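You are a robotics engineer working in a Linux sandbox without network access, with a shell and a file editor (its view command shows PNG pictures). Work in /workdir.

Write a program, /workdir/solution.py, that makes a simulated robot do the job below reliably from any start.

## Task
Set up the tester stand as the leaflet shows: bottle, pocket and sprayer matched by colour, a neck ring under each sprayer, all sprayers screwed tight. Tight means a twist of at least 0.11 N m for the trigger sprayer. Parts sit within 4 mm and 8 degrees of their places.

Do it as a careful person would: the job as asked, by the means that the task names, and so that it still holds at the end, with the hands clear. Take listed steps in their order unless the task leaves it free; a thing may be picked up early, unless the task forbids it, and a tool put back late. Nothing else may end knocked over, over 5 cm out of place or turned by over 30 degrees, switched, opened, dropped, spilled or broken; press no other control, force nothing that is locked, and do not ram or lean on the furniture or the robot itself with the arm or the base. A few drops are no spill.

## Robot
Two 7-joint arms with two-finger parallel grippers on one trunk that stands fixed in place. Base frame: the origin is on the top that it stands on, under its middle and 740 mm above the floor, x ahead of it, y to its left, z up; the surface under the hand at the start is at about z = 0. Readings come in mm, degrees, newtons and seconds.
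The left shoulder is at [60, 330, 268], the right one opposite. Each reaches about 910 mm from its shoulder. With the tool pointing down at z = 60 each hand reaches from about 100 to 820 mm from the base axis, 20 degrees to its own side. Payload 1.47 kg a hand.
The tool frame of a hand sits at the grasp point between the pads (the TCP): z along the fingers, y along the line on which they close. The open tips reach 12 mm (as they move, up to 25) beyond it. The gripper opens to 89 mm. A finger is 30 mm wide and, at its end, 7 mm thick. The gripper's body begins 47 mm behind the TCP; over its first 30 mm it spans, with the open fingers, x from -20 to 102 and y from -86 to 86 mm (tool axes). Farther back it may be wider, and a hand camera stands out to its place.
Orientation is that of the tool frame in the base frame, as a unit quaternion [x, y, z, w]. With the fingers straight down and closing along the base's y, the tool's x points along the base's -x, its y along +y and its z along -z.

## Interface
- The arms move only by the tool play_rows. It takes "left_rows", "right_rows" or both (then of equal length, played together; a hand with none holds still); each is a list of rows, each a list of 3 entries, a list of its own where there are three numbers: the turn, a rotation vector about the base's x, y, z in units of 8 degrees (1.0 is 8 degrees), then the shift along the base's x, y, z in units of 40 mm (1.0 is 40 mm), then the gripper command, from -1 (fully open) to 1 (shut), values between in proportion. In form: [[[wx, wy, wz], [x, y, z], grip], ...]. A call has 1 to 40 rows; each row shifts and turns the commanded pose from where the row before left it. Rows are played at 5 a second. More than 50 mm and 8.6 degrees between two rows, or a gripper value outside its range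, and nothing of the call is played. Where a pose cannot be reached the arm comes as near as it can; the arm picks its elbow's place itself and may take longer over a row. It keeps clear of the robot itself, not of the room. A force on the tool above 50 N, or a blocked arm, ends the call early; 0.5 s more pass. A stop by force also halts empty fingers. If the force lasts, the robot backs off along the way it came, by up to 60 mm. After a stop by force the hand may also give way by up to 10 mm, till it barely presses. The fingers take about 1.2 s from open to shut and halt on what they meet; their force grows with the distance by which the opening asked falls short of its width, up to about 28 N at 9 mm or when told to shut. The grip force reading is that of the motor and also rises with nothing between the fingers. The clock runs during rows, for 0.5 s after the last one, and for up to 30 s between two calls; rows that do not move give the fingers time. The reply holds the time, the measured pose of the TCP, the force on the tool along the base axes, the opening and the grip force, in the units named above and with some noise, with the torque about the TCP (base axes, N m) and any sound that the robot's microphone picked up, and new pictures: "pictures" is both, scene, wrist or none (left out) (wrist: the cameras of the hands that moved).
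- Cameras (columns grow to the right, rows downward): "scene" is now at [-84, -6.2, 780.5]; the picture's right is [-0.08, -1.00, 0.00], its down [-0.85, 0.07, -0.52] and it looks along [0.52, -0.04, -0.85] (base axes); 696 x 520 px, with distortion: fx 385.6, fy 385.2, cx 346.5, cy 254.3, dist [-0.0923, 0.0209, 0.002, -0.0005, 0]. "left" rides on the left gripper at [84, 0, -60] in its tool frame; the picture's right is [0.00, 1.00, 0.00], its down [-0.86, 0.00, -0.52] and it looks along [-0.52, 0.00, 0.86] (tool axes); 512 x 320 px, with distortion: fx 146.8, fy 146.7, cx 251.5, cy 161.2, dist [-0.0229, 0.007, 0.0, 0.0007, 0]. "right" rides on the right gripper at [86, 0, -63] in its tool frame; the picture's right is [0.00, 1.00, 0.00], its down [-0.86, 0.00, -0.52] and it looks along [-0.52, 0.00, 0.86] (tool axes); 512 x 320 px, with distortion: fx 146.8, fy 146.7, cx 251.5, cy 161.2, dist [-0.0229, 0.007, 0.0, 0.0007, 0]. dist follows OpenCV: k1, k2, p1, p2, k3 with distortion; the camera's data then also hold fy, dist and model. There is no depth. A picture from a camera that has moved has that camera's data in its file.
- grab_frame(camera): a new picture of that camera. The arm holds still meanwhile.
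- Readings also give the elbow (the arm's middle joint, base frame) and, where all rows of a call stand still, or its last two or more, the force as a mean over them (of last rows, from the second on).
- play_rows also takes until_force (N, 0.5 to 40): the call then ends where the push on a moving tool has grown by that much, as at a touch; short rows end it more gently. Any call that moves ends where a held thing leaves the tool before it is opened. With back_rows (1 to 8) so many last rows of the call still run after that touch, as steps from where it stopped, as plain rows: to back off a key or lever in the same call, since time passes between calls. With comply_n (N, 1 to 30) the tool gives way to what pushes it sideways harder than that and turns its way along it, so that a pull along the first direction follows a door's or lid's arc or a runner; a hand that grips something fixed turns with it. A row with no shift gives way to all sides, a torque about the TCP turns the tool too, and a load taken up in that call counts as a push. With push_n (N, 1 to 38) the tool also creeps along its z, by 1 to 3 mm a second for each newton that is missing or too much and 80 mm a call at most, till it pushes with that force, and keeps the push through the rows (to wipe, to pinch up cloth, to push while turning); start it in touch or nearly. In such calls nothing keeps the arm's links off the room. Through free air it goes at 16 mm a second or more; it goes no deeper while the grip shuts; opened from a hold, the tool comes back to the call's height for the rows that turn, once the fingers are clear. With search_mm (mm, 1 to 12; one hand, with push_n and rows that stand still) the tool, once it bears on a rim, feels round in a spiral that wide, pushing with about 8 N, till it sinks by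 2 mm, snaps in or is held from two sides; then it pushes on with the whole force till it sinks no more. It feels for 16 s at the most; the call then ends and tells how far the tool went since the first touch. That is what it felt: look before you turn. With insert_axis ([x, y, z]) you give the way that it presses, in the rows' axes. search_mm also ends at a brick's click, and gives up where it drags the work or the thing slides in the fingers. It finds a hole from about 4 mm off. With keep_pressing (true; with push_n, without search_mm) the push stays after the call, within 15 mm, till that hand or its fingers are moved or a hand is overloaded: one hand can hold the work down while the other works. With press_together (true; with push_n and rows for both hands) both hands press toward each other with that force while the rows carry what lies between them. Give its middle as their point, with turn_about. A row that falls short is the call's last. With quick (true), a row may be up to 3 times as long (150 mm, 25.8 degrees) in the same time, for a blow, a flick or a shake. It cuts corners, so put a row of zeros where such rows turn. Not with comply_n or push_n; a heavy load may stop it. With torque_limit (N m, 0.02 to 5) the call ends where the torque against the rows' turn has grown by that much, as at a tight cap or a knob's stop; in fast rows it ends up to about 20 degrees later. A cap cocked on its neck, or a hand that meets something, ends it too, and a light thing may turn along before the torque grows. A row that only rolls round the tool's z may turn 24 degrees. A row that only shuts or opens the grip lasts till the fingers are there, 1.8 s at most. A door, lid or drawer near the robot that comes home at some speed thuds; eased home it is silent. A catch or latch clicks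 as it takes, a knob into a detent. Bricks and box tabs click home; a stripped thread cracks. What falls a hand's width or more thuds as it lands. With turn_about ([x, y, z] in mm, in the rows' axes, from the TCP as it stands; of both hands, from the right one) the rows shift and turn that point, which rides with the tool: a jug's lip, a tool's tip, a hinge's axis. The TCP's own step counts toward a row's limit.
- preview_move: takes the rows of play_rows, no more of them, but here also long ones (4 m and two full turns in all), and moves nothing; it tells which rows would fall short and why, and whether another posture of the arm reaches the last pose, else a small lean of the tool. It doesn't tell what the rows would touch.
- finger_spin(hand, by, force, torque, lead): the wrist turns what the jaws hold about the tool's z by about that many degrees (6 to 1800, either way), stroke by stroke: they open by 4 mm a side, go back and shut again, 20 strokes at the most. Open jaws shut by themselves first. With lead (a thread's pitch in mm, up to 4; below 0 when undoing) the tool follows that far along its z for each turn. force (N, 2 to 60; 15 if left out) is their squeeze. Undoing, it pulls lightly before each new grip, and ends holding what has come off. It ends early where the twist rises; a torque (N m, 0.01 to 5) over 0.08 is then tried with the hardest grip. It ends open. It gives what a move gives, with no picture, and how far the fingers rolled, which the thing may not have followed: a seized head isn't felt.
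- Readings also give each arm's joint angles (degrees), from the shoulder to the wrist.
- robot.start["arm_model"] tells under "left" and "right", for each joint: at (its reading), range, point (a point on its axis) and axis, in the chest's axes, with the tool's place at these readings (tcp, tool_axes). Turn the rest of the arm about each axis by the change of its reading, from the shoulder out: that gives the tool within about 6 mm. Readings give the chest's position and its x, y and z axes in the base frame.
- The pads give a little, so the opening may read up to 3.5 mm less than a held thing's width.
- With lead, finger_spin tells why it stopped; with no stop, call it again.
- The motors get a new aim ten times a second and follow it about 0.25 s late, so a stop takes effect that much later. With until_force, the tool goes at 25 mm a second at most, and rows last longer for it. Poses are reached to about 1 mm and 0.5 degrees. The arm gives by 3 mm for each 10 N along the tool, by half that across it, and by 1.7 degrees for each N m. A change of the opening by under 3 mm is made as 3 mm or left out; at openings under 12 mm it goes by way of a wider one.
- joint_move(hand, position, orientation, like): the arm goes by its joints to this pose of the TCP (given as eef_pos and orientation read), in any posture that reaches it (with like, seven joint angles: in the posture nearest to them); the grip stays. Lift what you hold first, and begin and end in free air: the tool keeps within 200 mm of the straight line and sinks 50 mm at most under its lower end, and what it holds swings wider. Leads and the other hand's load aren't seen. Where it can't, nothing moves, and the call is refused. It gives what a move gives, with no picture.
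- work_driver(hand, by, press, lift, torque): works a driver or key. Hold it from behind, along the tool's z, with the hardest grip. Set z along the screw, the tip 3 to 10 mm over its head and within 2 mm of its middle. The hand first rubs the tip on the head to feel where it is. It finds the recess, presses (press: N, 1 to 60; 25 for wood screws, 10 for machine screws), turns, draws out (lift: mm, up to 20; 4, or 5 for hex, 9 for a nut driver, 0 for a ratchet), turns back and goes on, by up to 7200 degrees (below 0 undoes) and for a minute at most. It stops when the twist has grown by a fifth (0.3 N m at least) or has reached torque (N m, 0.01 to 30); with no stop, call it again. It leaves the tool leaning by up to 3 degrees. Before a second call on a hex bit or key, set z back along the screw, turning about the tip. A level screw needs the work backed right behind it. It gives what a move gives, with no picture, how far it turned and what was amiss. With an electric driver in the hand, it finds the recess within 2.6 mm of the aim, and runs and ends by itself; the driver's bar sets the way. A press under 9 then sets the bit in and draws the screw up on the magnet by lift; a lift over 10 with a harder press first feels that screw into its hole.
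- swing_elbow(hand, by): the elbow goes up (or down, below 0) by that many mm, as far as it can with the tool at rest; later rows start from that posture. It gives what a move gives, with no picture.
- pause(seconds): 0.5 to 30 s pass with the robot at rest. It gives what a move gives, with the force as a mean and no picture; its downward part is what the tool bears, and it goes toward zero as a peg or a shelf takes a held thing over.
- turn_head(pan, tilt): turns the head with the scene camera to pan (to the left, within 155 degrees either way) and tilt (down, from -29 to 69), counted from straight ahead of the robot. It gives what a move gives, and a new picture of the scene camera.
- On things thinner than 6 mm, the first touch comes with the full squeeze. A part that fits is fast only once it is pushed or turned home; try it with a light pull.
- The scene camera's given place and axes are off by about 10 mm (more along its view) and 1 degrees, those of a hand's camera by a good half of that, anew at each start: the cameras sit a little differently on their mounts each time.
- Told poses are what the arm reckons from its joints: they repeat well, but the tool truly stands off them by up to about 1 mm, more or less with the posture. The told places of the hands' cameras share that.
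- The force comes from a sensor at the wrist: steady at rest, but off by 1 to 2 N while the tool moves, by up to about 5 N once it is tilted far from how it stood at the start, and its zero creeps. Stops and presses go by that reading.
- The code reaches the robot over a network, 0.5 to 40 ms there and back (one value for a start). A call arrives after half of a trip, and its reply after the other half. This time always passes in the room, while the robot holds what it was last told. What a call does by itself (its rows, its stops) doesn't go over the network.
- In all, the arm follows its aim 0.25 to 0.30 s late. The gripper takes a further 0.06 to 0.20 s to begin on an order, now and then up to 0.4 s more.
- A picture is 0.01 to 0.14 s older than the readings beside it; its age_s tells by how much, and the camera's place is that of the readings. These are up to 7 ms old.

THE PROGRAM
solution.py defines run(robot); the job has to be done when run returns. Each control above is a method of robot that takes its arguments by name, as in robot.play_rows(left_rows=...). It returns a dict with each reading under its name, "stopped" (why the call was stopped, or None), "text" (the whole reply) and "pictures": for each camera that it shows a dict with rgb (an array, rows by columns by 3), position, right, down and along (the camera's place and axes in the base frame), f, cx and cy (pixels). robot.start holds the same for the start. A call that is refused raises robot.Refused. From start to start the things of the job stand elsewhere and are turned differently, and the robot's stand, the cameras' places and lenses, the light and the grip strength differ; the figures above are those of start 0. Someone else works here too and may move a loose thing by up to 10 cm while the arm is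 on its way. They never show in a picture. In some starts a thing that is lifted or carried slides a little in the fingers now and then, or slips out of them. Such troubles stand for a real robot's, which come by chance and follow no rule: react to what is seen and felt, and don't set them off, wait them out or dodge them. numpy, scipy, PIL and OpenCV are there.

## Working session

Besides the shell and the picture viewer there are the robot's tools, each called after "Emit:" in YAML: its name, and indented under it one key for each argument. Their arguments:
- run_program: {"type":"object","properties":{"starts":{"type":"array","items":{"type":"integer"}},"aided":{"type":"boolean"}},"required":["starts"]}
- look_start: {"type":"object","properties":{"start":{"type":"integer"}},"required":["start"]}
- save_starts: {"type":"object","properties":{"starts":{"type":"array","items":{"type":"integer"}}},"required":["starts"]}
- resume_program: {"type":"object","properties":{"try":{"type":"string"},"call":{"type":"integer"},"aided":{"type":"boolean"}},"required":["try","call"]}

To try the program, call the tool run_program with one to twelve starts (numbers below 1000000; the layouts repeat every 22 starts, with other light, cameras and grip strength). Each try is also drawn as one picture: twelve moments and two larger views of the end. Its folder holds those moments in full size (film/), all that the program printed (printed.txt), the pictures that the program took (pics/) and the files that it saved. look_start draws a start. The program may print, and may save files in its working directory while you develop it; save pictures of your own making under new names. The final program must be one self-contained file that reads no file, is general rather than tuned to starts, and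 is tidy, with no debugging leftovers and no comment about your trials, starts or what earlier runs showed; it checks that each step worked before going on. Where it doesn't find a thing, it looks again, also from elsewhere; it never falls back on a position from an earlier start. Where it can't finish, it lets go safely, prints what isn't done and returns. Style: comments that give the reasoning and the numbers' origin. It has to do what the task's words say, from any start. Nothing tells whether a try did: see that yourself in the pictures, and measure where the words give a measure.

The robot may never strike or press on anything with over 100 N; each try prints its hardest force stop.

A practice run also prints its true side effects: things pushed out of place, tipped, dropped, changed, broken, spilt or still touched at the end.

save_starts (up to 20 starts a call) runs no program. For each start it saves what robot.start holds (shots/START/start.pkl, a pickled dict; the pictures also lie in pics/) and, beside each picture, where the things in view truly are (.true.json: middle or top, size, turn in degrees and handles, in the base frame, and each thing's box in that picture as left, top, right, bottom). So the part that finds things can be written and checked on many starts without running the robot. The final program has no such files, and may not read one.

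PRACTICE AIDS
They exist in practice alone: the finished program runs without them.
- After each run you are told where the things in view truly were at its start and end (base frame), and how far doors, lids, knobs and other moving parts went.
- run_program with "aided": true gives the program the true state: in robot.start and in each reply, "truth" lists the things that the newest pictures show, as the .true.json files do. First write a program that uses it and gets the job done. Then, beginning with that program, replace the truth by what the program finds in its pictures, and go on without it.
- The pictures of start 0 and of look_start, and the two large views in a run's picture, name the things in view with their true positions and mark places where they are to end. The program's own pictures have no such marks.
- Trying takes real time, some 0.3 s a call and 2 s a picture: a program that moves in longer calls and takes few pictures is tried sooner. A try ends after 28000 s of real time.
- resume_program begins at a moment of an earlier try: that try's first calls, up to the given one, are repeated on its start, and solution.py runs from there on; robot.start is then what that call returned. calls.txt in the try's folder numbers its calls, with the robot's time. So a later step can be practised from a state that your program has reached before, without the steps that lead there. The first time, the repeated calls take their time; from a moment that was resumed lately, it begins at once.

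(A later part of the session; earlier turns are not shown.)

```bash
cd /workdir/dev; cat s7_bench.py
```

```text
from s6_search import *  #DEV

# ---------------------------------------------------------------- what the robot knows of the table

# The turns after which each kind looks and fits as before.
HALF_TURNS = [turn(Z, yaw) for yaw in (0, 180)]
ALIKE = {'bottle': HALF_TURNS, 'sign': HALF_TURNS, 'ring': [turn(Z, yaw) for yaw in range(0, 360, 15)],
         'post': [turn(Z, yaw) @ turn(X, flip) for yaw in range(0, 360, 90) for flip in (0, 180)],
         'sprayer': [np.eye(4)]}
# How each kind can lie, the handiest way first: which direction of its own is up, and after how much
# yaw it looks the same again.
USUAL_RESTS = {'stand': [(Z, 360)], 'leaflet': [(Z, 360)], 'rack': [(Z, 180)], 'bottle': [(Z, 180)],
               'ring': [(Z, 1)], 'sprayer': [((0, 1, -0.04), 360), ((0, -1, -0.04), 360)],
               'post': [(X, 180)], 'sign': [(Z, 180)]}
ODD_RESTS = {'bottle': [(X, 360), (Y, 360)], 'ring': [((1, 0, -0.17), 360), (-Z, 1)], 'post': [(Z, 90)],
             'sign': [((0, 0.475, 1), 360), ((1, 0, -0.16), 360)]}
# What has fallen onto something else may lie any way up: 160 directions, spread by the golden angle.
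ANY_REST = [(moved(turn(Z, 137.5 * k), (math.sqrt(1 - z * z), 0, z)), 360)
            for k, z in enumerate(np.linspace(-0.995, 0.995, 160))]
# A thing that is there has over half of its outline on edges; a wrong guess has up to about 0.4.
THERE, GONE = 0.45, 0.3
# The pads fix a held thing along their closing line; it can slide across them and swing between them.
IN_HAND, ACROSS_HAND = (1, 0.3, 1, 0.3, 1, 0.5), (2, 0.7, 2, 3, 3, 2)
SLIDES = [np.zeros(6)] + [np.eye(6)[axis] * amount for axis, amounts in (
    (2, (3, 6, 9, 13)), (4, (4, -4, 9, -9, 15, -15, 24, -24)), (0, (4, -4, 8, -8))) for amount in amounts]
# High views for the left hand, mirrored for the right: the spot from the stand's middle, azimuth and pitch.
SURVEY = (((0, 330), -90, 80), ((-40, 200), 180, 80), ((-20, 330), 90, 75), ((0, 0), 90, 70), ((0, 0), -90, 70))
ALL_OVER = [np.array([330.0, y, 0]) for y in (0, -300, 300, -560, 600)]
GUARD = 20      # the robot's own guard keeps its arms about this much farther apart than their balls need


def other(hand):
    return HANDS[1 - HANDS.index(hand)]


def rests_of(thing):
    return USUAL_RESTS[thing.kind] + ODD_RESTS.get(thing.kind, [])


def play_of(thing):
    square = abs(wrap(lean(thing.pose), 90 if thing.kind == 'post' else 360)) < 0.1
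    return STANDING if square else LYING


def around(point, reach):
    middle = np.clip(point[:2], *np.transpose(TABLE))
    return tuple((max(low, value - reach), min(high, value + reach)) for value, (low, high) in zip(middle, TABLE))


class Bench:
    """The things as last seen, the looking that finds them and the moves that keep clear of them."""

    def __init__(self, robot):
        self.robot = robot
        self.stand, self.rack = Thing('stand', stand_shape()), Thing('rack', rack_shape())
        self.leaflet = Thing('leaflet', leaflet_shape())
        self.bottles = {colour: Thing('bottle', bottle_shape(colour), colour=colour) for colour in COLOURS}
        self.sprayers = {colour: Thing('sprayer', sprayer_shape(colour), colour=colour) for colour in COLOURS}
        self.rings = [Thing('ring', ring_shape()) for _ in COLOURS]
        self.post, self.sign = Thing('post', post_shape()), Thing('sign', sign_shape())
        # In the order of the search: what is found is masked, so the large and the coloured come first.
        self.things = [self.stand, self.leaflet, self.rack, *reversed(self.bottles.values()), *self.rings,
                       self.post, *reversed(self.sprayers.values()), self.sign]
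        self.fixed = {self.stand, self.rack, self.leaflet}      # with what has been put in its place
        self.grips = {}         # for each hand that holds something: the thing and its pose in the tool frame
        self.last_seen = {}     # the pose of each thing when it went missing
        self.given_up = set()   # the things that were sought in vain
        self.bound_for = {}     # the pose to which each thing was being carried
        self.random = np.random.default_rng(0)
        DEBUG.bench = self  #DEV

    def known(self, *without):
        for hand, (thing, grip) in self.grips.items():
            thing.pose = self.robot.pose(hand) @ grip
        return [thing for thing in self.things if thing.pose is not None and thing not in without]

    def forget(self, thing):
        self.last_seen[thing], thing.pose = thing.pose, None
        self.fixed.discard(thing)
        self.given_up.discard(thing)

    def hands_for(self, point):
        return sorted(HANDS, key=lambda hand: np.linalg.norm(self.robot.arms[hand].foot - point))

    def rack_holes(self):
        """The poses in which a sprayer can hang in the rack."""
        return [] if self.rack.pose is None else [self.rack.pose @ shift(0, y, RACK_TOP) @ half
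                                                  for y in RACK_HOLES for half in HALF_TURNS]

    # ------------------------------------------------------------ moving

    def load(self, hand):
        return self.grips[hand][0].put(self.grips[hand][1]) if hand in self.grips else None

    def parked_parts(self, hand):
        arm = self.robot.arms[hand]
        return [MAST, *arm.parts(arm.parked, arm.tool(arm.parked), WIDE, GUARD)]

    def space(self, hand, *without, arm_parts=None):
        """The room for a hand. The other arm counts as parked unless it holds something."""
        if arm_parts is None:
            arm_parts = self.robot.parts(other(hand)) if other(hand) in self.grips else self.parked_parts(other(hand))
        return Space(self.robot.arms[hand], self.known(*without, *self.grips.get(hand, ())[:1]) + arm_parts)

    def route(self, hand, goal, space):
        return space.route(self.robot.joints(hand), goal, self.robot.opening(hand), self.load(hand))

    def back_off(self, hand):
        """Moves the hand some 70 mm, by touch, in the direction in which it has most room."""
        robot, space = self.robot, self.space(hand, arm_parts=self.robot.parts(other(hand)))
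        start, opening, load, options = robot.pose(hand), robot.opening(hand), self.load(hand), []
        # Some of the directions are drawn by lot, so that a way that was refused is not planned again.
        for direction in [Z, -start[:3, 2], *unit(self.random.normal(size=(12, 3)) + Z)]:
            poses = leg(start, shift(*70 * direction) @ start, 12)
            postures = space.arm.track(robot.joints(hand), poses)
            if postures and direction[2] > -0.1:
                options.append((100 * space.crowding(poses, opening, 5, load) + space.crowding(poses[-1:], opening, 40, load)
                                + 1e3 * (not space.admits(postures[-1:], opening, 3, load)) + self.random.random(), poses[-1]))
        if options:
            DEBUG.log('  back off', hand, (min(options, key=lambda option: option[0])[1] - start)[:3, 3], min(option[0] for option in options))  #DEV
            robot.touch(hand, min(options, key=lambda option: option[0])[1], 8)

    def move(self, hand, goal, space):
        """Goes to goal. Where there is no way, or the robot balks, it backs off and plans anew."""
        for _ in range(4):
            try:
                if way := self.route(hand, goal, space):
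                    return self.robot.travel(hand, way)
                DEBUG.log('  no way', hand, goal[:3, 3])  #DEV
            except Balked:
                DEBUG.log('  balked', hand, sys.exc_info()[1])  #DEV
                pass
            self.back_off(hand)
        raise Trouble(f'the {hand} hand has no free way to where it is needed')

    def park(self, hand):
        aside = self.robot.arms[hand].tool(self.robot.arms[hand].parked)
        if apart(self.robot.pose(hand), aside) > 20:
            self.move(hand, aside, self.space(hand, arm_parts=self.robot.parts(other(hand))))

    def travel(self, hand, goal):
        if other(hand) not in self.grips:
            self.park(other(hand))
        self.move(hand, goal, self.space(hand))

    def view_from(self, hand, spot, distance, azimuth, pitch, floor=OVERHEAD):
        """A list of one picture from about there, with all of the hand above floor; empty if it cannot get there."""
        space, inward = self.space(hand), unit((self.robot.arms[hand].foot - spot) * (1, 1, 0))
        for nearer, swung in ((0, 0), (0, 25), (0, -25), (70, 0), (-70, 0), (140, 0), (140, 30), (140, -30)):
            pose = viewpoint(spot + nearer * inward, distance, azimuth + swung, pitch)
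            pose = raised(pose, max(floor - moved(pose, carried_points(WIDE, None, 10.0))[:, 2].min(), 0))
            if self.route(hand, pose, space):
                with contextlib.suppress(Trouble):
                    self.travel(hand, pose)
                    return [self.robot.view(hand)]
        return []

    # ------------------------------------------------------------ finding

    def settle(self, thing, pose, views, reaches=(5, 4, 3, 2, 1.5)):
        """The thing fitted from pose on to the six views that show most of it, and how well it matches."""
        guess, others = thing.put(pose), self.known(thing)
        views = sorted(views, key=lambda view: -len(view.outline(guess, others)[0]))[:6]
        fit(views, [guess], others, play_of(guess), reaches)
        # Two things cannot be in one place.
        shared = np.mean(Space(None, others + [MAST]).tree.query(guess.points(), distance_upper_bound=2)[0] < 2)
        return guess.pose, match(views, guess, others)[0] * (shared < 0.15 or pose is self.bound_for.get(thing))

    def choose(self, thing, guesses, views, *reaches):
        """Gives the thing the best of these poses, if the views bear it out."""
        results = [self.settle(thing, guess, views, *reaches) for guess in guesses]
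        pose, quality = max(results, key=lambda result: result[1])
        DEBUG.log('find', thing.name, thing.put(pose).middle(), f'lean {lean(pose):.0f}', np.array([q for _, q in results]), DEBUG.off(self.robot, thing.put(pose)))  #DEV
        # Much of the rack may be under sprayers that are not yet known.
        thing.pose = pose if quality > (GONE if thing is self.rack else THERE) else None

    def find(self, views, area=TABLE, fallen=False):
        """Searches the views for the things that are missing."""
        for thing in self.things:
            if thing is self.sprayers[COLOURS[-1]] and self.rack.pose is not None:
                for sprayer in reversed(self.sprayers.values()):
                    if sprayer.pose is None:
                        self.choose(sprayer, self.rack_holes(), views)
            if thing.pose is None:
                # The scan tells the leaflet's yaw poorly, so more of its guesses are tried.
                guesses = scan(views, thing, rests_of(thing) if fallen else USUAL_RESTS[thing.kind], self.known(), area,
                               24 if thing is self.leaflet else 10 if fallen else 5)
                self.choose(thing, guesses + [poses[thing] for poses in (self.last_seen, self.bound_for) if thing in poses], views)

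    def calibrate(self, views, reaches):
        """The stand has sharp edges and a known size, so views of it from several sides tell the cameras' errors."""
        cameras = list({view.camera: None for view in views})
        fit(views, [self.stand], self.known(self.stand), STANDING, reaches, cameras=cameras)

    def find_stand(self, first_guess):
        """Looks from both hands at first_guess and, if need be, all over the table; gives the pictures."""
        for spot in [first_guess, *ALL_OVER[:3]]:
            views = [view for hand, side in zip(HANDS, (1, -1)) for (x, y), azimuth, pitch in SURVEY
                     for view in self.view_from(hand, spot + (x, y * side, 0), 430, azimuth * side, pitch, 320)]
            for guess in scan(views, self.stand, USUAL_RESTS['stand'], [], TABLE, 3) if views else ():
                self.stand.pose = guess
                self.calibrate(views, (10, 8, 6, 4, 3, 2, 1.5))
                if match(views, self.stand, [])[0] > THERE:
                    return views
                self.stand.pose = None
                for view in views:
                    view.camera.error = np.eye(4)
        raise Trouble('the stand was not found')

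    def survey(self):
        """Looks the table over from above, corrects the cameras and finds the things."""
        robot = self.robot
        for hand in HANDS:      # over the leaflet, 265 mm tall, which has not been found yet
            robot.asked[hand] = WIDE
            robot.go(hand, raised(robot.pose(hand), max(380 - robot.pose(hand)[2, 3], 0)))
        for hand in HANDS:
            self.park(hand)
        scene = robot.view('scene')
        rough = scan([scene], self.stand, USUAL_RESTS['stand'], [], TABLE, 1)[0]
        views = self.find_stand(rough[:3, 3])
        if offset(self.stand, rough, self.stand.pose) < 60:
            # The head camera saw the stand at rough; it is turned and shifted so as to see it where it is.
            scene.camera.error = inverse(scene.told) @ self.stand.pose @ inverse(rough) @ scene.told
            fit([scene], [self.stand], [], FIXED, (8, 6, 4, 3, 2, 1.5), cameras=[scene.camera])
        self.find(views + [scene])
        # Only near views tell a camera's shift from its tilt.
        for hand in reversed(HANDS):
            for azimuth, pitch in ((180, 60), (0, 75)):
                views += self.view_from(hand, self.stand.pose[:3, 3], 230, azimuth, pitch,
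                                        90 if len(self.known()) == len(self.things) else OVERHEAD)
        self.calibrate(views, (4, 3, 2, 1.5))
        fit([scene], [self.stand], [], FIXED, cameras=[scene.camera])
        for thing in self.known(self.stand):
            thing.pose = self.settle(thing, thing.pose, views + [scene])[0]
        DEBUG.log('stand', self.stand.pose[:3, 3], heading(self.stand.pose), *[np.r_[c.error[:3, 3], rotvec(c.error) * 10] for c in robot.cameras.values()])  #DEV
        self.seek_all()

    def seek(self, thing):
        """Looks for a thing from three sides if it is missing: where it last was, at the rack, then all over."""
        spots = [thing.put(self.last_seen[thing]).middle()] if thing in self.last_seen else []
        spots += [self.rack.middle()] if self.rack.pose is not None and thing.kind == 'sprayer' else []
        for spot in spots + ALL_OVER:
            if thing.pose is not None:
                return
            DEBUG.tag = 'seek'  #DEV
            spot = np.r_[np.clip(spot[0], 150, 560), spot[1], 20]
            hand = self.hands_for(spot)[0]
            self.robot.open_to(hand, WIDE)
            floor = 320 if self.leaflet.pose is None else OVERHEAD
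            views = [view for azimuth in (70, 180, -70) for view in self.view_from(hand, spot, 320, azimuth, 60, floor)]
            if views:
                self.refresh(views)     # its fall may have moved others
                self.find(views, around(spot, 350), fallen=True)
            if views and thing.pose is None and thing in self.last_seen:
                guesses = scan(views, thing, ANY_REST, self.known(), around(spot, 170), 30, 200)
                self.choose(thing, guesses, views, (10, 8, 6, 5, 4, 3, 2, 1.5))
        if thing.pose is None:
            self.given_up.add(thing)
            raise Trouble(f'the {thing.name} was not found')

    def seek_all(self):
        """Looks once for each thing that is missing, as what is not known might be knocked over."""
        for thing in self.things:
            if thing not in self.given_up:
                with contextlib.suppress(Trouble):
                    self.seek(thing)

    def refresh(self, views, target=None):
        """Checks the loose things in new pictures and corrects target; tells whether all were where they had been."""
        lost = []
        for thing in self.known(*self.fixed, *(held for held, _ in self.grips.values())):
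            seen, others = thing.put(thing.pose), self.known(thing)
            whole = any(view.unblocked(thing.points()).mean() > 0.8 for view in views)
            if thing is target or (whole and match(views, thing, others)[1] > 80):
                # From one side, a bottle's outline says little about its yaw.
                play = (5, 5, 0.7, 1.5, 1.5, 0.4 if thing.kind == 'bottle' else 5)
                fit(views, [seen], others, np.minimum(play_of(thing), play), (5, 4, 3, 2, 1.5))
                quality = match(views, seen, others)[0]
                DEBUG.log('  see', thing.name, seen.middle() - thing.middle(), quality, DEBUG.off(self.robot, seen)) if thing is target or quality < 0.4 else 0  #DEV
                if quality < (THERE if thing is target else GONE):
                    lost.append(thing)
                elif thing is target:
                    thing.pose = seen.pose
        for thing in lost:
            self.forget(thing)
        return not lost

    def measure(self, hand, camera, play):
        """Finds how the held thing sits in the fingers, where it may have slid or swung. Gives the pictures."""
        thing, grip = self.grips[hand]
        # The post swings in line with the hand's camera, and so is better seen from the head.
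        views = [self.robot.view(name) for name in ([camera, 'scene'] if thing.kind == 'post' else [camera])]
        tool, others, results = self.robot.pose(hand), self.known(thing), []
        for slide in SLIDES:
            seen = thing.put(tool @ twist(slide) @ grip)
            fit(views, [seen], others, play, (3, 2, 1.5, 1.5), frame=tool @ shift(z=10))
            # Its weight draws it out along the fingers; any other slide has to be much plainer to be believed.
            doubt = 0.02 if slide[2] else 0.14 * any(slide)
            results.append((match(views, seen, others)[0] - doubt, seen.pose))
            if results[-1][0] > 0.58:
                break
        quality, pose = max(results, key=lambda result: result[0])
        DEBUG.log('  held', thing.name, (inverse(tool) @ pose)[:3, 3] - grip[:3, 3], rotvec(inverse(tool) @ pose @ inverse(grip)), quality, len(results), DEBUG.off(self.robot, thing), DEBUG.off(self.robot, thing.put(pose)))  #DEV
        if quality < GONE or not self.robot.holds(hand):
            raise Trouble(f'the {thing.name} is not to be seen in the {hand} hand')
        self.grips[hand], thing.pose = (thing, inverse(tool) @ pose), pose
        return views
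```

```bash
cd /workdir/dev; cat s9_job.py
```

```text
from s8_hands import *  #DEV

# ---------------------------------------------------------------- the job

THREADED = MOUTH - 4    # the height of a sprayer's collar on its bottle where the thread takes
# From there the seal is met after 1050 degrees; its twist grows to about 0.18 N m at the stop, at 1080.
SEAL, TIGHT_AT, PITCH = 1050.0, 1076.0, 3.0
TIGHT = 0.155           # N m: the 0.11 asked for, the thread's own friction and the sensor's noise
CLEAR_OF_HEAD = 42.0    # an opening that passes a sprayer's head and does not reach its neighbours
SEATED = (1.5, 1.5, 0.3, 0.5, 0.5, 2)       # how far a thing that is in place may be from where it is thought
ATTEMPTS = 8

Step = collections.namedtuple('Step', 'words things host seat')


class Job:
    def __init__(self, controls):
        controls = DEBUG.wrap(controls)  #DEV
        self.robot = Robot(controls)
        self.bench = Bench(self.robot)
        self.hands = Hands(self.bench)
        self.screwed = {}       # how far each sprayer on a bottle has been turned, till it is tight
        self.failures = collections.Counter()
        DEBUG.job = self; DEBUG.restore(self)  #DEV

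    # ------------------------------------------------------------ putting a thing in its place

    def line_up(self, hand, host, seat):
        """Brings the held thing over its seat on host; gives the tool's pose for the seat itself.

        Both are measured in one picture, so that most of the camera's error drops out.
        """
        bench, robot = self.bench, self.robot
        thing, seen = bench.grips[hand][0], host.put(host.pose)
        height = ENTRY[thing.kind] + HOVER
        for _ in range(3):
            bench.travel(hand, raised(seen.pose @ seat, height) @ inverse(bench.grips[hand][1]))
            views, seen.pose = bench.measure(hand, hand, IN_HAND), host.pose
            fit(views, [seen], bench.known(host), SEATED)
            quality, length = match(views, seen, bench.known(host))
            if quality < GONE / 2 and length > 50:      # the sign hides most of the post
                if host is not bench.stand:
                    bench.forget(host)
                raise Trouble(f'the {host.name} is not to be seen under the {thing.name}')
            miss = offset(thing, thing.pose, raised(seen.pose @ seat, height))
            DEBUG.log('  line up', host.name, seen.middle() - host.middle(), quality, 'miss', miss, DEBUG.off(robot, seen))  #DEV
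            if miss < 4:
                break
        return seen.pose @ seat @ inverse(bench.grips[hand][1])

    def lower(self, hand, tool, force=5):
        """Goes down till it touches, at most 4 mm past tool; tells how far short of tool it ended."""
        robot = self.robot
        robot.touch(hand, raised(tool, -4), force)
        DEBUG.log('  lowered', (robot.pose(hand) - tool)[:3, 3], robot.force(hand))  #DEV
        if not robot.holds(hand):
            raise Trouble(f'the {hand} hand has lost its load')
        return (robot.pose(hand) - tool)[2, 3]

    def has_caught(self, hand, sprayer):
        """Whether the held sprayer has taken the thread: then a lift of less than a pocket's depth takes the bottle along."""
        bench, robot, lift = self.bench, self.robot, 24
        bottle, landed, qualities = bench.bottles[sprayer.colour], robot.pose(hand), []
        robot.touch(hand, raised(landed, lift), 8)
        view = robot.view(hand)
        others = [thing for thing in bench.known(bottle) if thing.kind != 'ring']
        for height in (0, lift):
            seen = bottle.put(raised(bottle.pose, height))
            fit([view], [seen], others, SEATED)
            qualities.append(match([view], seen, others)[0])
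        DEBUG.log('  caught?', np.array(qualities))  #DEV
        self.lower(hand, landed)
        return qualities[1] > qualities[0]

    def feel_in(self, hand, tool, rim, enough):
        """Lowers the held thing over a rim, that high over its seat, till it is less than enough short of tool.

        Where it lands on the rim, the torque at the wrist tells on which side. A ring, collar or socket is
        then moved toward that side, a bottle or post away from it. It is lifted for that, as it would
        drag a loose bottle or post along.
        """
        robot, (thing, grip) = self.robot, self.bench.grips[hand]
        step = {'bottle': -1.6, 'post': -1.0}.get(thing.kind, 1.0)
        # The arm's give makes some 10 N of 5.5 mm. So much under its edge would swing a bottle in the fingers.
        press = 3.5 if thing.kind == 'bottle' else 5.5
        drift = np.zeros(3)
        for attempt in itertools.count():
            robot.go(hand, raised(tool, rim + 4), exact=True)
            free = robot.wrench(hand)
            rim = self.lower(hand, tool)
            # A sprayer that has slid in the fingers takes the thread sooner than reckoned.
            if rim < enough or (attempt and thing.kind == 'sprayer' and self.has_caught(hand, thing)):
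                return
            if attempt == (3 if thing.kind == 'post' else 10):      # pressing swings the post in the fingers
                robot.go(hand, raised(tool, ENTRY[thing.kind] + HOVER))
                raise Trouble(f'the {thing.name} does not go in')
            landed = robot.pose(hand)
            robot.play(hand, leg(landed, raised(landed, -press)), rest=0)
            force, torque = robot.wrench(hand) - free
            pressed = robot.pose(hand)
            axis = (pressed @ grip - pressed)[:3, 3]
            if thing.kind != 'sprayer':
                axis[2] = moved(pressed @ grip, thing.shape.corners)[:, 2].min() - pressed[2, 3]
            side = ((axis[2] * force + 1000 * np.cross(Z, torque)) / max(force[2], 1) - axis) * (1, 1, 0)
            # A pocket's bevels twist a bottle that is askew toward the way in which it fits.
            couple = torque[2] - np.cross(axis + side, force)[2] / 1000
            yaw = 2.5 * np.sign(couple) if thing.kind in ('bottle', 'post') and abs(couple) > 0.05 else 0
            DEBUG.log('  pressed', (pressed - tool)[:3, 3], force, torque, 'side', side, couple, yaw)  #DEV
            if force[2] > 2:
                # A third of the last step is kept: that speeds a long way and shortens a step back.
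                middle, drift = shift(*(landed @ grip)[:3, 3]), (unit(side) * step + drift / 3) * (yaw == 0)
                tool = shift(*drift) @ middle @ turn(Z, yaw) @ inverse(middle) @ tool
                robot.go(hand, raised(landed, 2))

    def put(self, things, host, seat):
        """Puts one of things on its seat, which is given in the host's frame."""
        bench, robot, kind = self.bench, self.robot, things[0].kind
        goals = [host.pose @ seat @ alike for alike in ALIKE[kind]]
        for thing in things:        # what slipped out over its place may have fallen right into it
            if kind != 'sprayer' and not bench.grips and thing not in bench.given_up:
                bench.seek(thing)
                if any(apart(thing.pose, goal) < 3.5 and angle_between(thing.pose, goal) < 10 for goal in goals):
                    return bench.fixed.add(thing)
        hand, goal = self.hands.fetch(things, goals)
        thing = bench.grips[hand][0]
        bench.bound_for[thing] = goal
        DEBUG.tag = 'place'  #DEV
        tool = self.line_up(hand, host, inverse(host.pose) @ goal)
        if kind == 'sprayer':       # first the tube goes into the mouth, then the collar over the neck
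            robot.go(hand, raised(tool, ENTRY[kind] + 6), exact=True)
            if self.lower(hand, raised(tool, 20), 3) > 0:
                robot.go(hand, raised(tool, ENTRY[kind] + HOVER))
                raise Trouble("the tube missed the bottle's mouth")
            self.feel_in(hand, tool, MOUTH - THREADED + 1, 2.2)
            held = robot.pose(hand) @ bench.grips[hand][1]
            bench.grips[hand] = thing, inverse(robot.pose(hand)) @ raised(held, (goal - held)[2, 3])
            self.screwed[thing] = 0.0
        else:
            # A thing that has slid in the fingers is seated that much sooner.
            self.feel_in(hand, tool, ENTRY[kind] + 2, 10)
            if kind == 'post':      # beside its socket it goes as deep, and would fall over
                bench.measure(hand, hand, IN_HAND)
                if offset(thing, thing.pose, goal) > 12:
                    robot.touch(hand, raised(robot.pose(hand), ENTRY[kind] + HOVER), 8)
                    raise Trouble('the post went down beside its socket')
            self.hands.let_go(hand)
            self.check(hand, thing, goal)

    def check(self, hand, thing, goal):
        """Looks whether the thing is at goal, and if so counts it as placed."""
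        bench = self.bench
        DEBUG.tag = 'check'  #DEV
        view, thing.pose = self.robot.view(hand), goal
        fit([view], [thing], bench.known(thing), SEATED)
        quality = match([view], thing, bench.known(thing))[0]
        DEBUG.log('placed', thing.name, thing.middle() - thing.put(goal).middle(), rotvec(thing.pose @ inverse(goal)), quality, DEBUG.off(self.robot, thing), 't', self.robot.reading['time'])  #DEV
        if quality < GONE:
            bench.forget(thing)
            raise Trouble(f'the {thing.name} is not in its place')
        bench.fixed.add(thing)

    # ------------------------------------------------------------ screwing

    def swivel(self, hand, sprayer, angle, **options):
        """Turns the gripped sprayer clockwise about its own axis; tells why it was stopped, if it was."""
        robot, axis = self.robot, shift(*sprayer.pose[:3, 3])
        start, count = robot.pose(hand), math.ceil(abs(angle) / 8)
        poses = [axis @ turn(Z, -angle * (k + 1) / count) @ inverse(axis) @ start for k in range(count)]
        stopped = robot.play(hand, poses, **options)
        turned = angle / 2 + wrap(heading(start) - heading(robot.pose(hand)) - angle / 2)
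        rise = PITCH * (max(self.screwed[sprayer], 0) - max(self.screwed[sprayer] + turned, 0)) / 360
        sprayer.pose = axis @ shift(z=rise) @ turn(Z, -turned) @ inverse(axis) @ sprayer.pose
        self.screwed[sprayer] += turned
        return stopped

    def regrip(self, hand, sprayer, sense):
        """Lets go of the head and takes it again half a turn back; it is oblong, so less will not do."""
        robot, shut = self.robot, self.robot.asked[hand]
        tool = sprayer.pose @ grasps_of('sprayer')[0].pose
        tool = max((tool @ half for half in HALF_TURNS), key=lambda pose: -pose[:3, 0] @ robot.pose(hand)[:3, 0])
        robot.open_to(hand, CLEAR_OF_HEAD)
        clear = raised(robot.pose(hand), 34)
        robot.play(hand, leg(robot.pose(hand), clear) + [clear @ turn(Z, -20 * k * sense) for k in range(1, 10)], rest=0)
        robot.go(hand, raised(tool, 34))
        robot.go(hand, tool, exact=True)
        robot.open_to(hand, shut)
        if not robot.holds(hand):
            raise Trouble(f'the {hand} hand did not get hold of the {sprayer.name} again')

    def wind(self, hand, sprayer, up_to, **options):
        """Turns the sprayer till its count is up_to or it is stopped, in strokes as long as the wrist allows."""
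        robot, sense = self.robot, np.sign(up_to - self.screwed[sprayer])
        for _ in range(12):
            tool, left = robot.pose(hand), abs(up_to - self.screwed[sprayer])
            room = max(angle for angle in range(0, 260, 20) if robot.arms[hand].track(
                robot.joints(hand), [tool @ turn(Z, part * sense) for part in range(20, angle + 1, 20)]))
            last = left + 50 <= room        # the last stroke leaves room for tightening
            stroke = left if last else min(room, left - 20)
            stopped = stroke > 0 and self.swivel(hand, sprayer, stroke * sense, **options)
            DEBUG.log('  stroke', self.screwed[sprayer], (robot.pose(hand) - sprayer.pose)[:3, 3], robot.force(hand), robot.torque(hand)[2], robot.joints(hand)[6], robot.opening(hand), (stopped or '')[:60])  #DEV
            if last or stopped:
                return
            self.regrip(hand, sprayer, sense)
        raise Trouble(f'the {hand} wrist has no room to turn the {sprayer.name}')

    def tighten(self, hand, sprayer, zero):
        """A stop by torque backs off again, so the end is felt for in small steps; tells whether it came."""
        robot, end = self.robot, self.screwed[sprayer] + 45
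        while self.screwed[sprayer] < end:
            felt = robot.torque(hand)[2] - zero
            if felt > TIGHT - 0.04:
                felt = robot.wrench(hand)[1, 2] - zero
            DEBUG.log('  tighten', self.screwed[sprayer], felt, heading(sprayer.pose))  #DEV
            if felt > TIGHT:
                return True
            if self.swivel(hand, sprayer, 7 if felt < 0.06 else 2.5):
                raise Trouble(f'the {sprayer.name} is stuck')
        return False

    def screw(self, sprayer, words):
        """Screws the sprayer tight. If that comes at the wrong count, it is cocked or askew, and is undone again."""
        bench, robot = self.bench, self.robot
        hand = next(iter(bench.grips), None) or self.hands.take([sprayer], [self.bench.bound_for[sprayer]])
        bench.known()
        del bench.grips[hand]       # from here on the bottle carries it
        zero = robot.wrench(hand)[1, 2]
        DEBUG.log('  engaged', sprayer.pose[:3, 3], heading(sprayer.pose), zero)  #DEV
        if self.screwed[sprayer] < SEAL:
            self.wind(hand, sprayer, SEAL, push_n=4, torque_limit=0.15)
        tight = self.tighten(hand, sprayer, zero)
        if not tight:       # the thread may have taken late
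            self.wind(hand, sprayer, self.screwed[sprayer] + 400, push_n=4, torque_limit=0.1)
            tight = self.tighten(hand, sprayer, zero)
        # A nozzle that is askew for the third time is left so.
        tolerance = 8 if self.failures[words] < 2 else 180
        if not tight or abs(self.screwed[sprayer] - TIGHT_AT) > tolerance:
            self.screwed[sprayer] = min(self.screwed[sprayer], TIGHT_AT)
            self.wind(hand, sprayer, -60, push_n=1)
            del self.screwed[sprayer]
            raise Trouble(f'the {sprayer.name} did not get tight with its nozzle to the front')
        robot.open_to(hand, CLEAR_OF_HEAD)
        robot.go(hand, raised(robot.pose(hand), 60))
        self.check(hand, sprayer, sprayer.pose)
        del self.screwed[sprayer]

    # ------------------------------------------------------------ the whole

    def steps(self):
        """What the leaflet still asks for, stage by stage."""
        bench, stages = self.bench, [[], [], [], [], []]
        loose = [ring for ring in bench.rings if ring not in bench.fixed]
        for colour, bottle in bench.bottles.items():
            sprayer, place = bench.sprayers[colour], bench.stand.pose @ shift(*SEATS[colour])
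            if bottle not in bench.fixed:
                stages[0].append(Step(f'the {bottle.name} in its pocket', [bottle], bench.stand, shift(*SEATS[colour])))
            if all(ring in loose or apart(ring.pose, raised(place, SHOULDER)) > 20 for ring in bench.rings):
                rings = sorted(loose, key=lambda ring: 0 if ring.pose is None else apart(ring.pose, place))
                stages[1].insert(0, Step(f'a ring on the {bottle.name}', rings, bottle, shift(z=SHOULDER)))
            if sprayer not in bench.fixed:
                # The thread takes wherever it is begun, so the nozzle is set to end up at the front.
                place = bottle.pose if bottle in bench.fixed else place
                seat = inverse(place) @ at(moved(place, Z * THREADED), bench.stand.pose) @ turn(Z, TIGHT_AT)
                stages[2].append(Step(f'the {sprayer.name} tight on its bottle', [sprayer], bottle, seat))
        if bench.post not in bench.fixed:
            stages[3].append(Step('the post in its socket', [bench.post], bench.stand, shift(z=SOCKET_FLOOR + POST_LENGTH / 2)))
        else:       # of the poses in which it looks the same, the one that is square with the stand
            bench.post.pose = min((bench.post.pose @ alike for alike in ALIKE['post']),
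                                  key=lambda pose: angle_between(pose, bench.stand.pose))
        if bench.sign not in bench.fixed:
            stages[4].append(Step('the sign on the post', [bench.sign], bench.post, shift(z=POST_LENGTH / 2 - SIGN_DEPTH)))
        return [stage for stage in stages if stage]

    def work(self):
        bench, hands = self.bench, self.hands
        bench.survey()
        while stages := self.steps():
            # What is in hand is finished first. Else a step that fails waits for the others of its stage,
            # whose things may be in its way.
            begun = [held for held, _ in bench.grips.values()] + list(self.screwed)
            step = min(stages[0], key=lambda step: (not set(begun) & set(step.things), self.failures[step.words] // 3))
            try:
                if not self.screwed:
                    self.put(step.things, step.host, step.seat)
                if self.screwed:
                    self.screw(step.things[0], step.words)
                hands.tried.clear()
                bench.bound_for.clear()
            except Trouble as trouble:
                DEBUG.log('TROUBLE', step.words, '-', trouble, 't', self.robot.reading['time'])  #DEV
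                DEBUG.tag = 'trouble'; self.robot.view('scene')  #DEV
                self.failures[step.words] += 1
                if self.failures[step.words] == ATTEMPTS:
                    raise
                with contextlib.suppress(Trouble):
                    hands.recover()
                    # What keeps failing in this grip is put down, to be looked at and gripped anew.
                    if bench.grips and self.failures[step.words] % 2 == 0:
                        hands.set_down(next(iter(bench.grips)))

    def finish(self):
        """Puts down what is still held and takes the hands clear."""
        with contextlib.suppress(Trouble):
            self.hands.recover()
        for hand in [*self.bench.grips] * 3:
            with contextlib.suppress(Trouble):
                if hand in self.bench.grips:
                    self.hands.set_down(hand)
        for hand in HANDS:
            with contextlib.suppress(Trouble):
                if hand in self.bench.grips:        # no spot was found: straight down till it rests
                    self.robot.touch(hand, at(self.robot.pose(hand)[:3, 3] * (1, 1, 0), self.robot.pose(hand)), 3)
                    self.hands.let_go(hand)
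                self.bench.park(hand)


def run(robot):
    job = Job(robot)
    try:
        job.work()
    except Trouble as trouble:
        left = [step.words for stage in job.steps() for step in stage] if job.bench.stand.pose is not None else ['all']
        print(f'Stopped: {trouble}. Not done: {"; ".join(left)}.')
    finally:
        job.finish()
```

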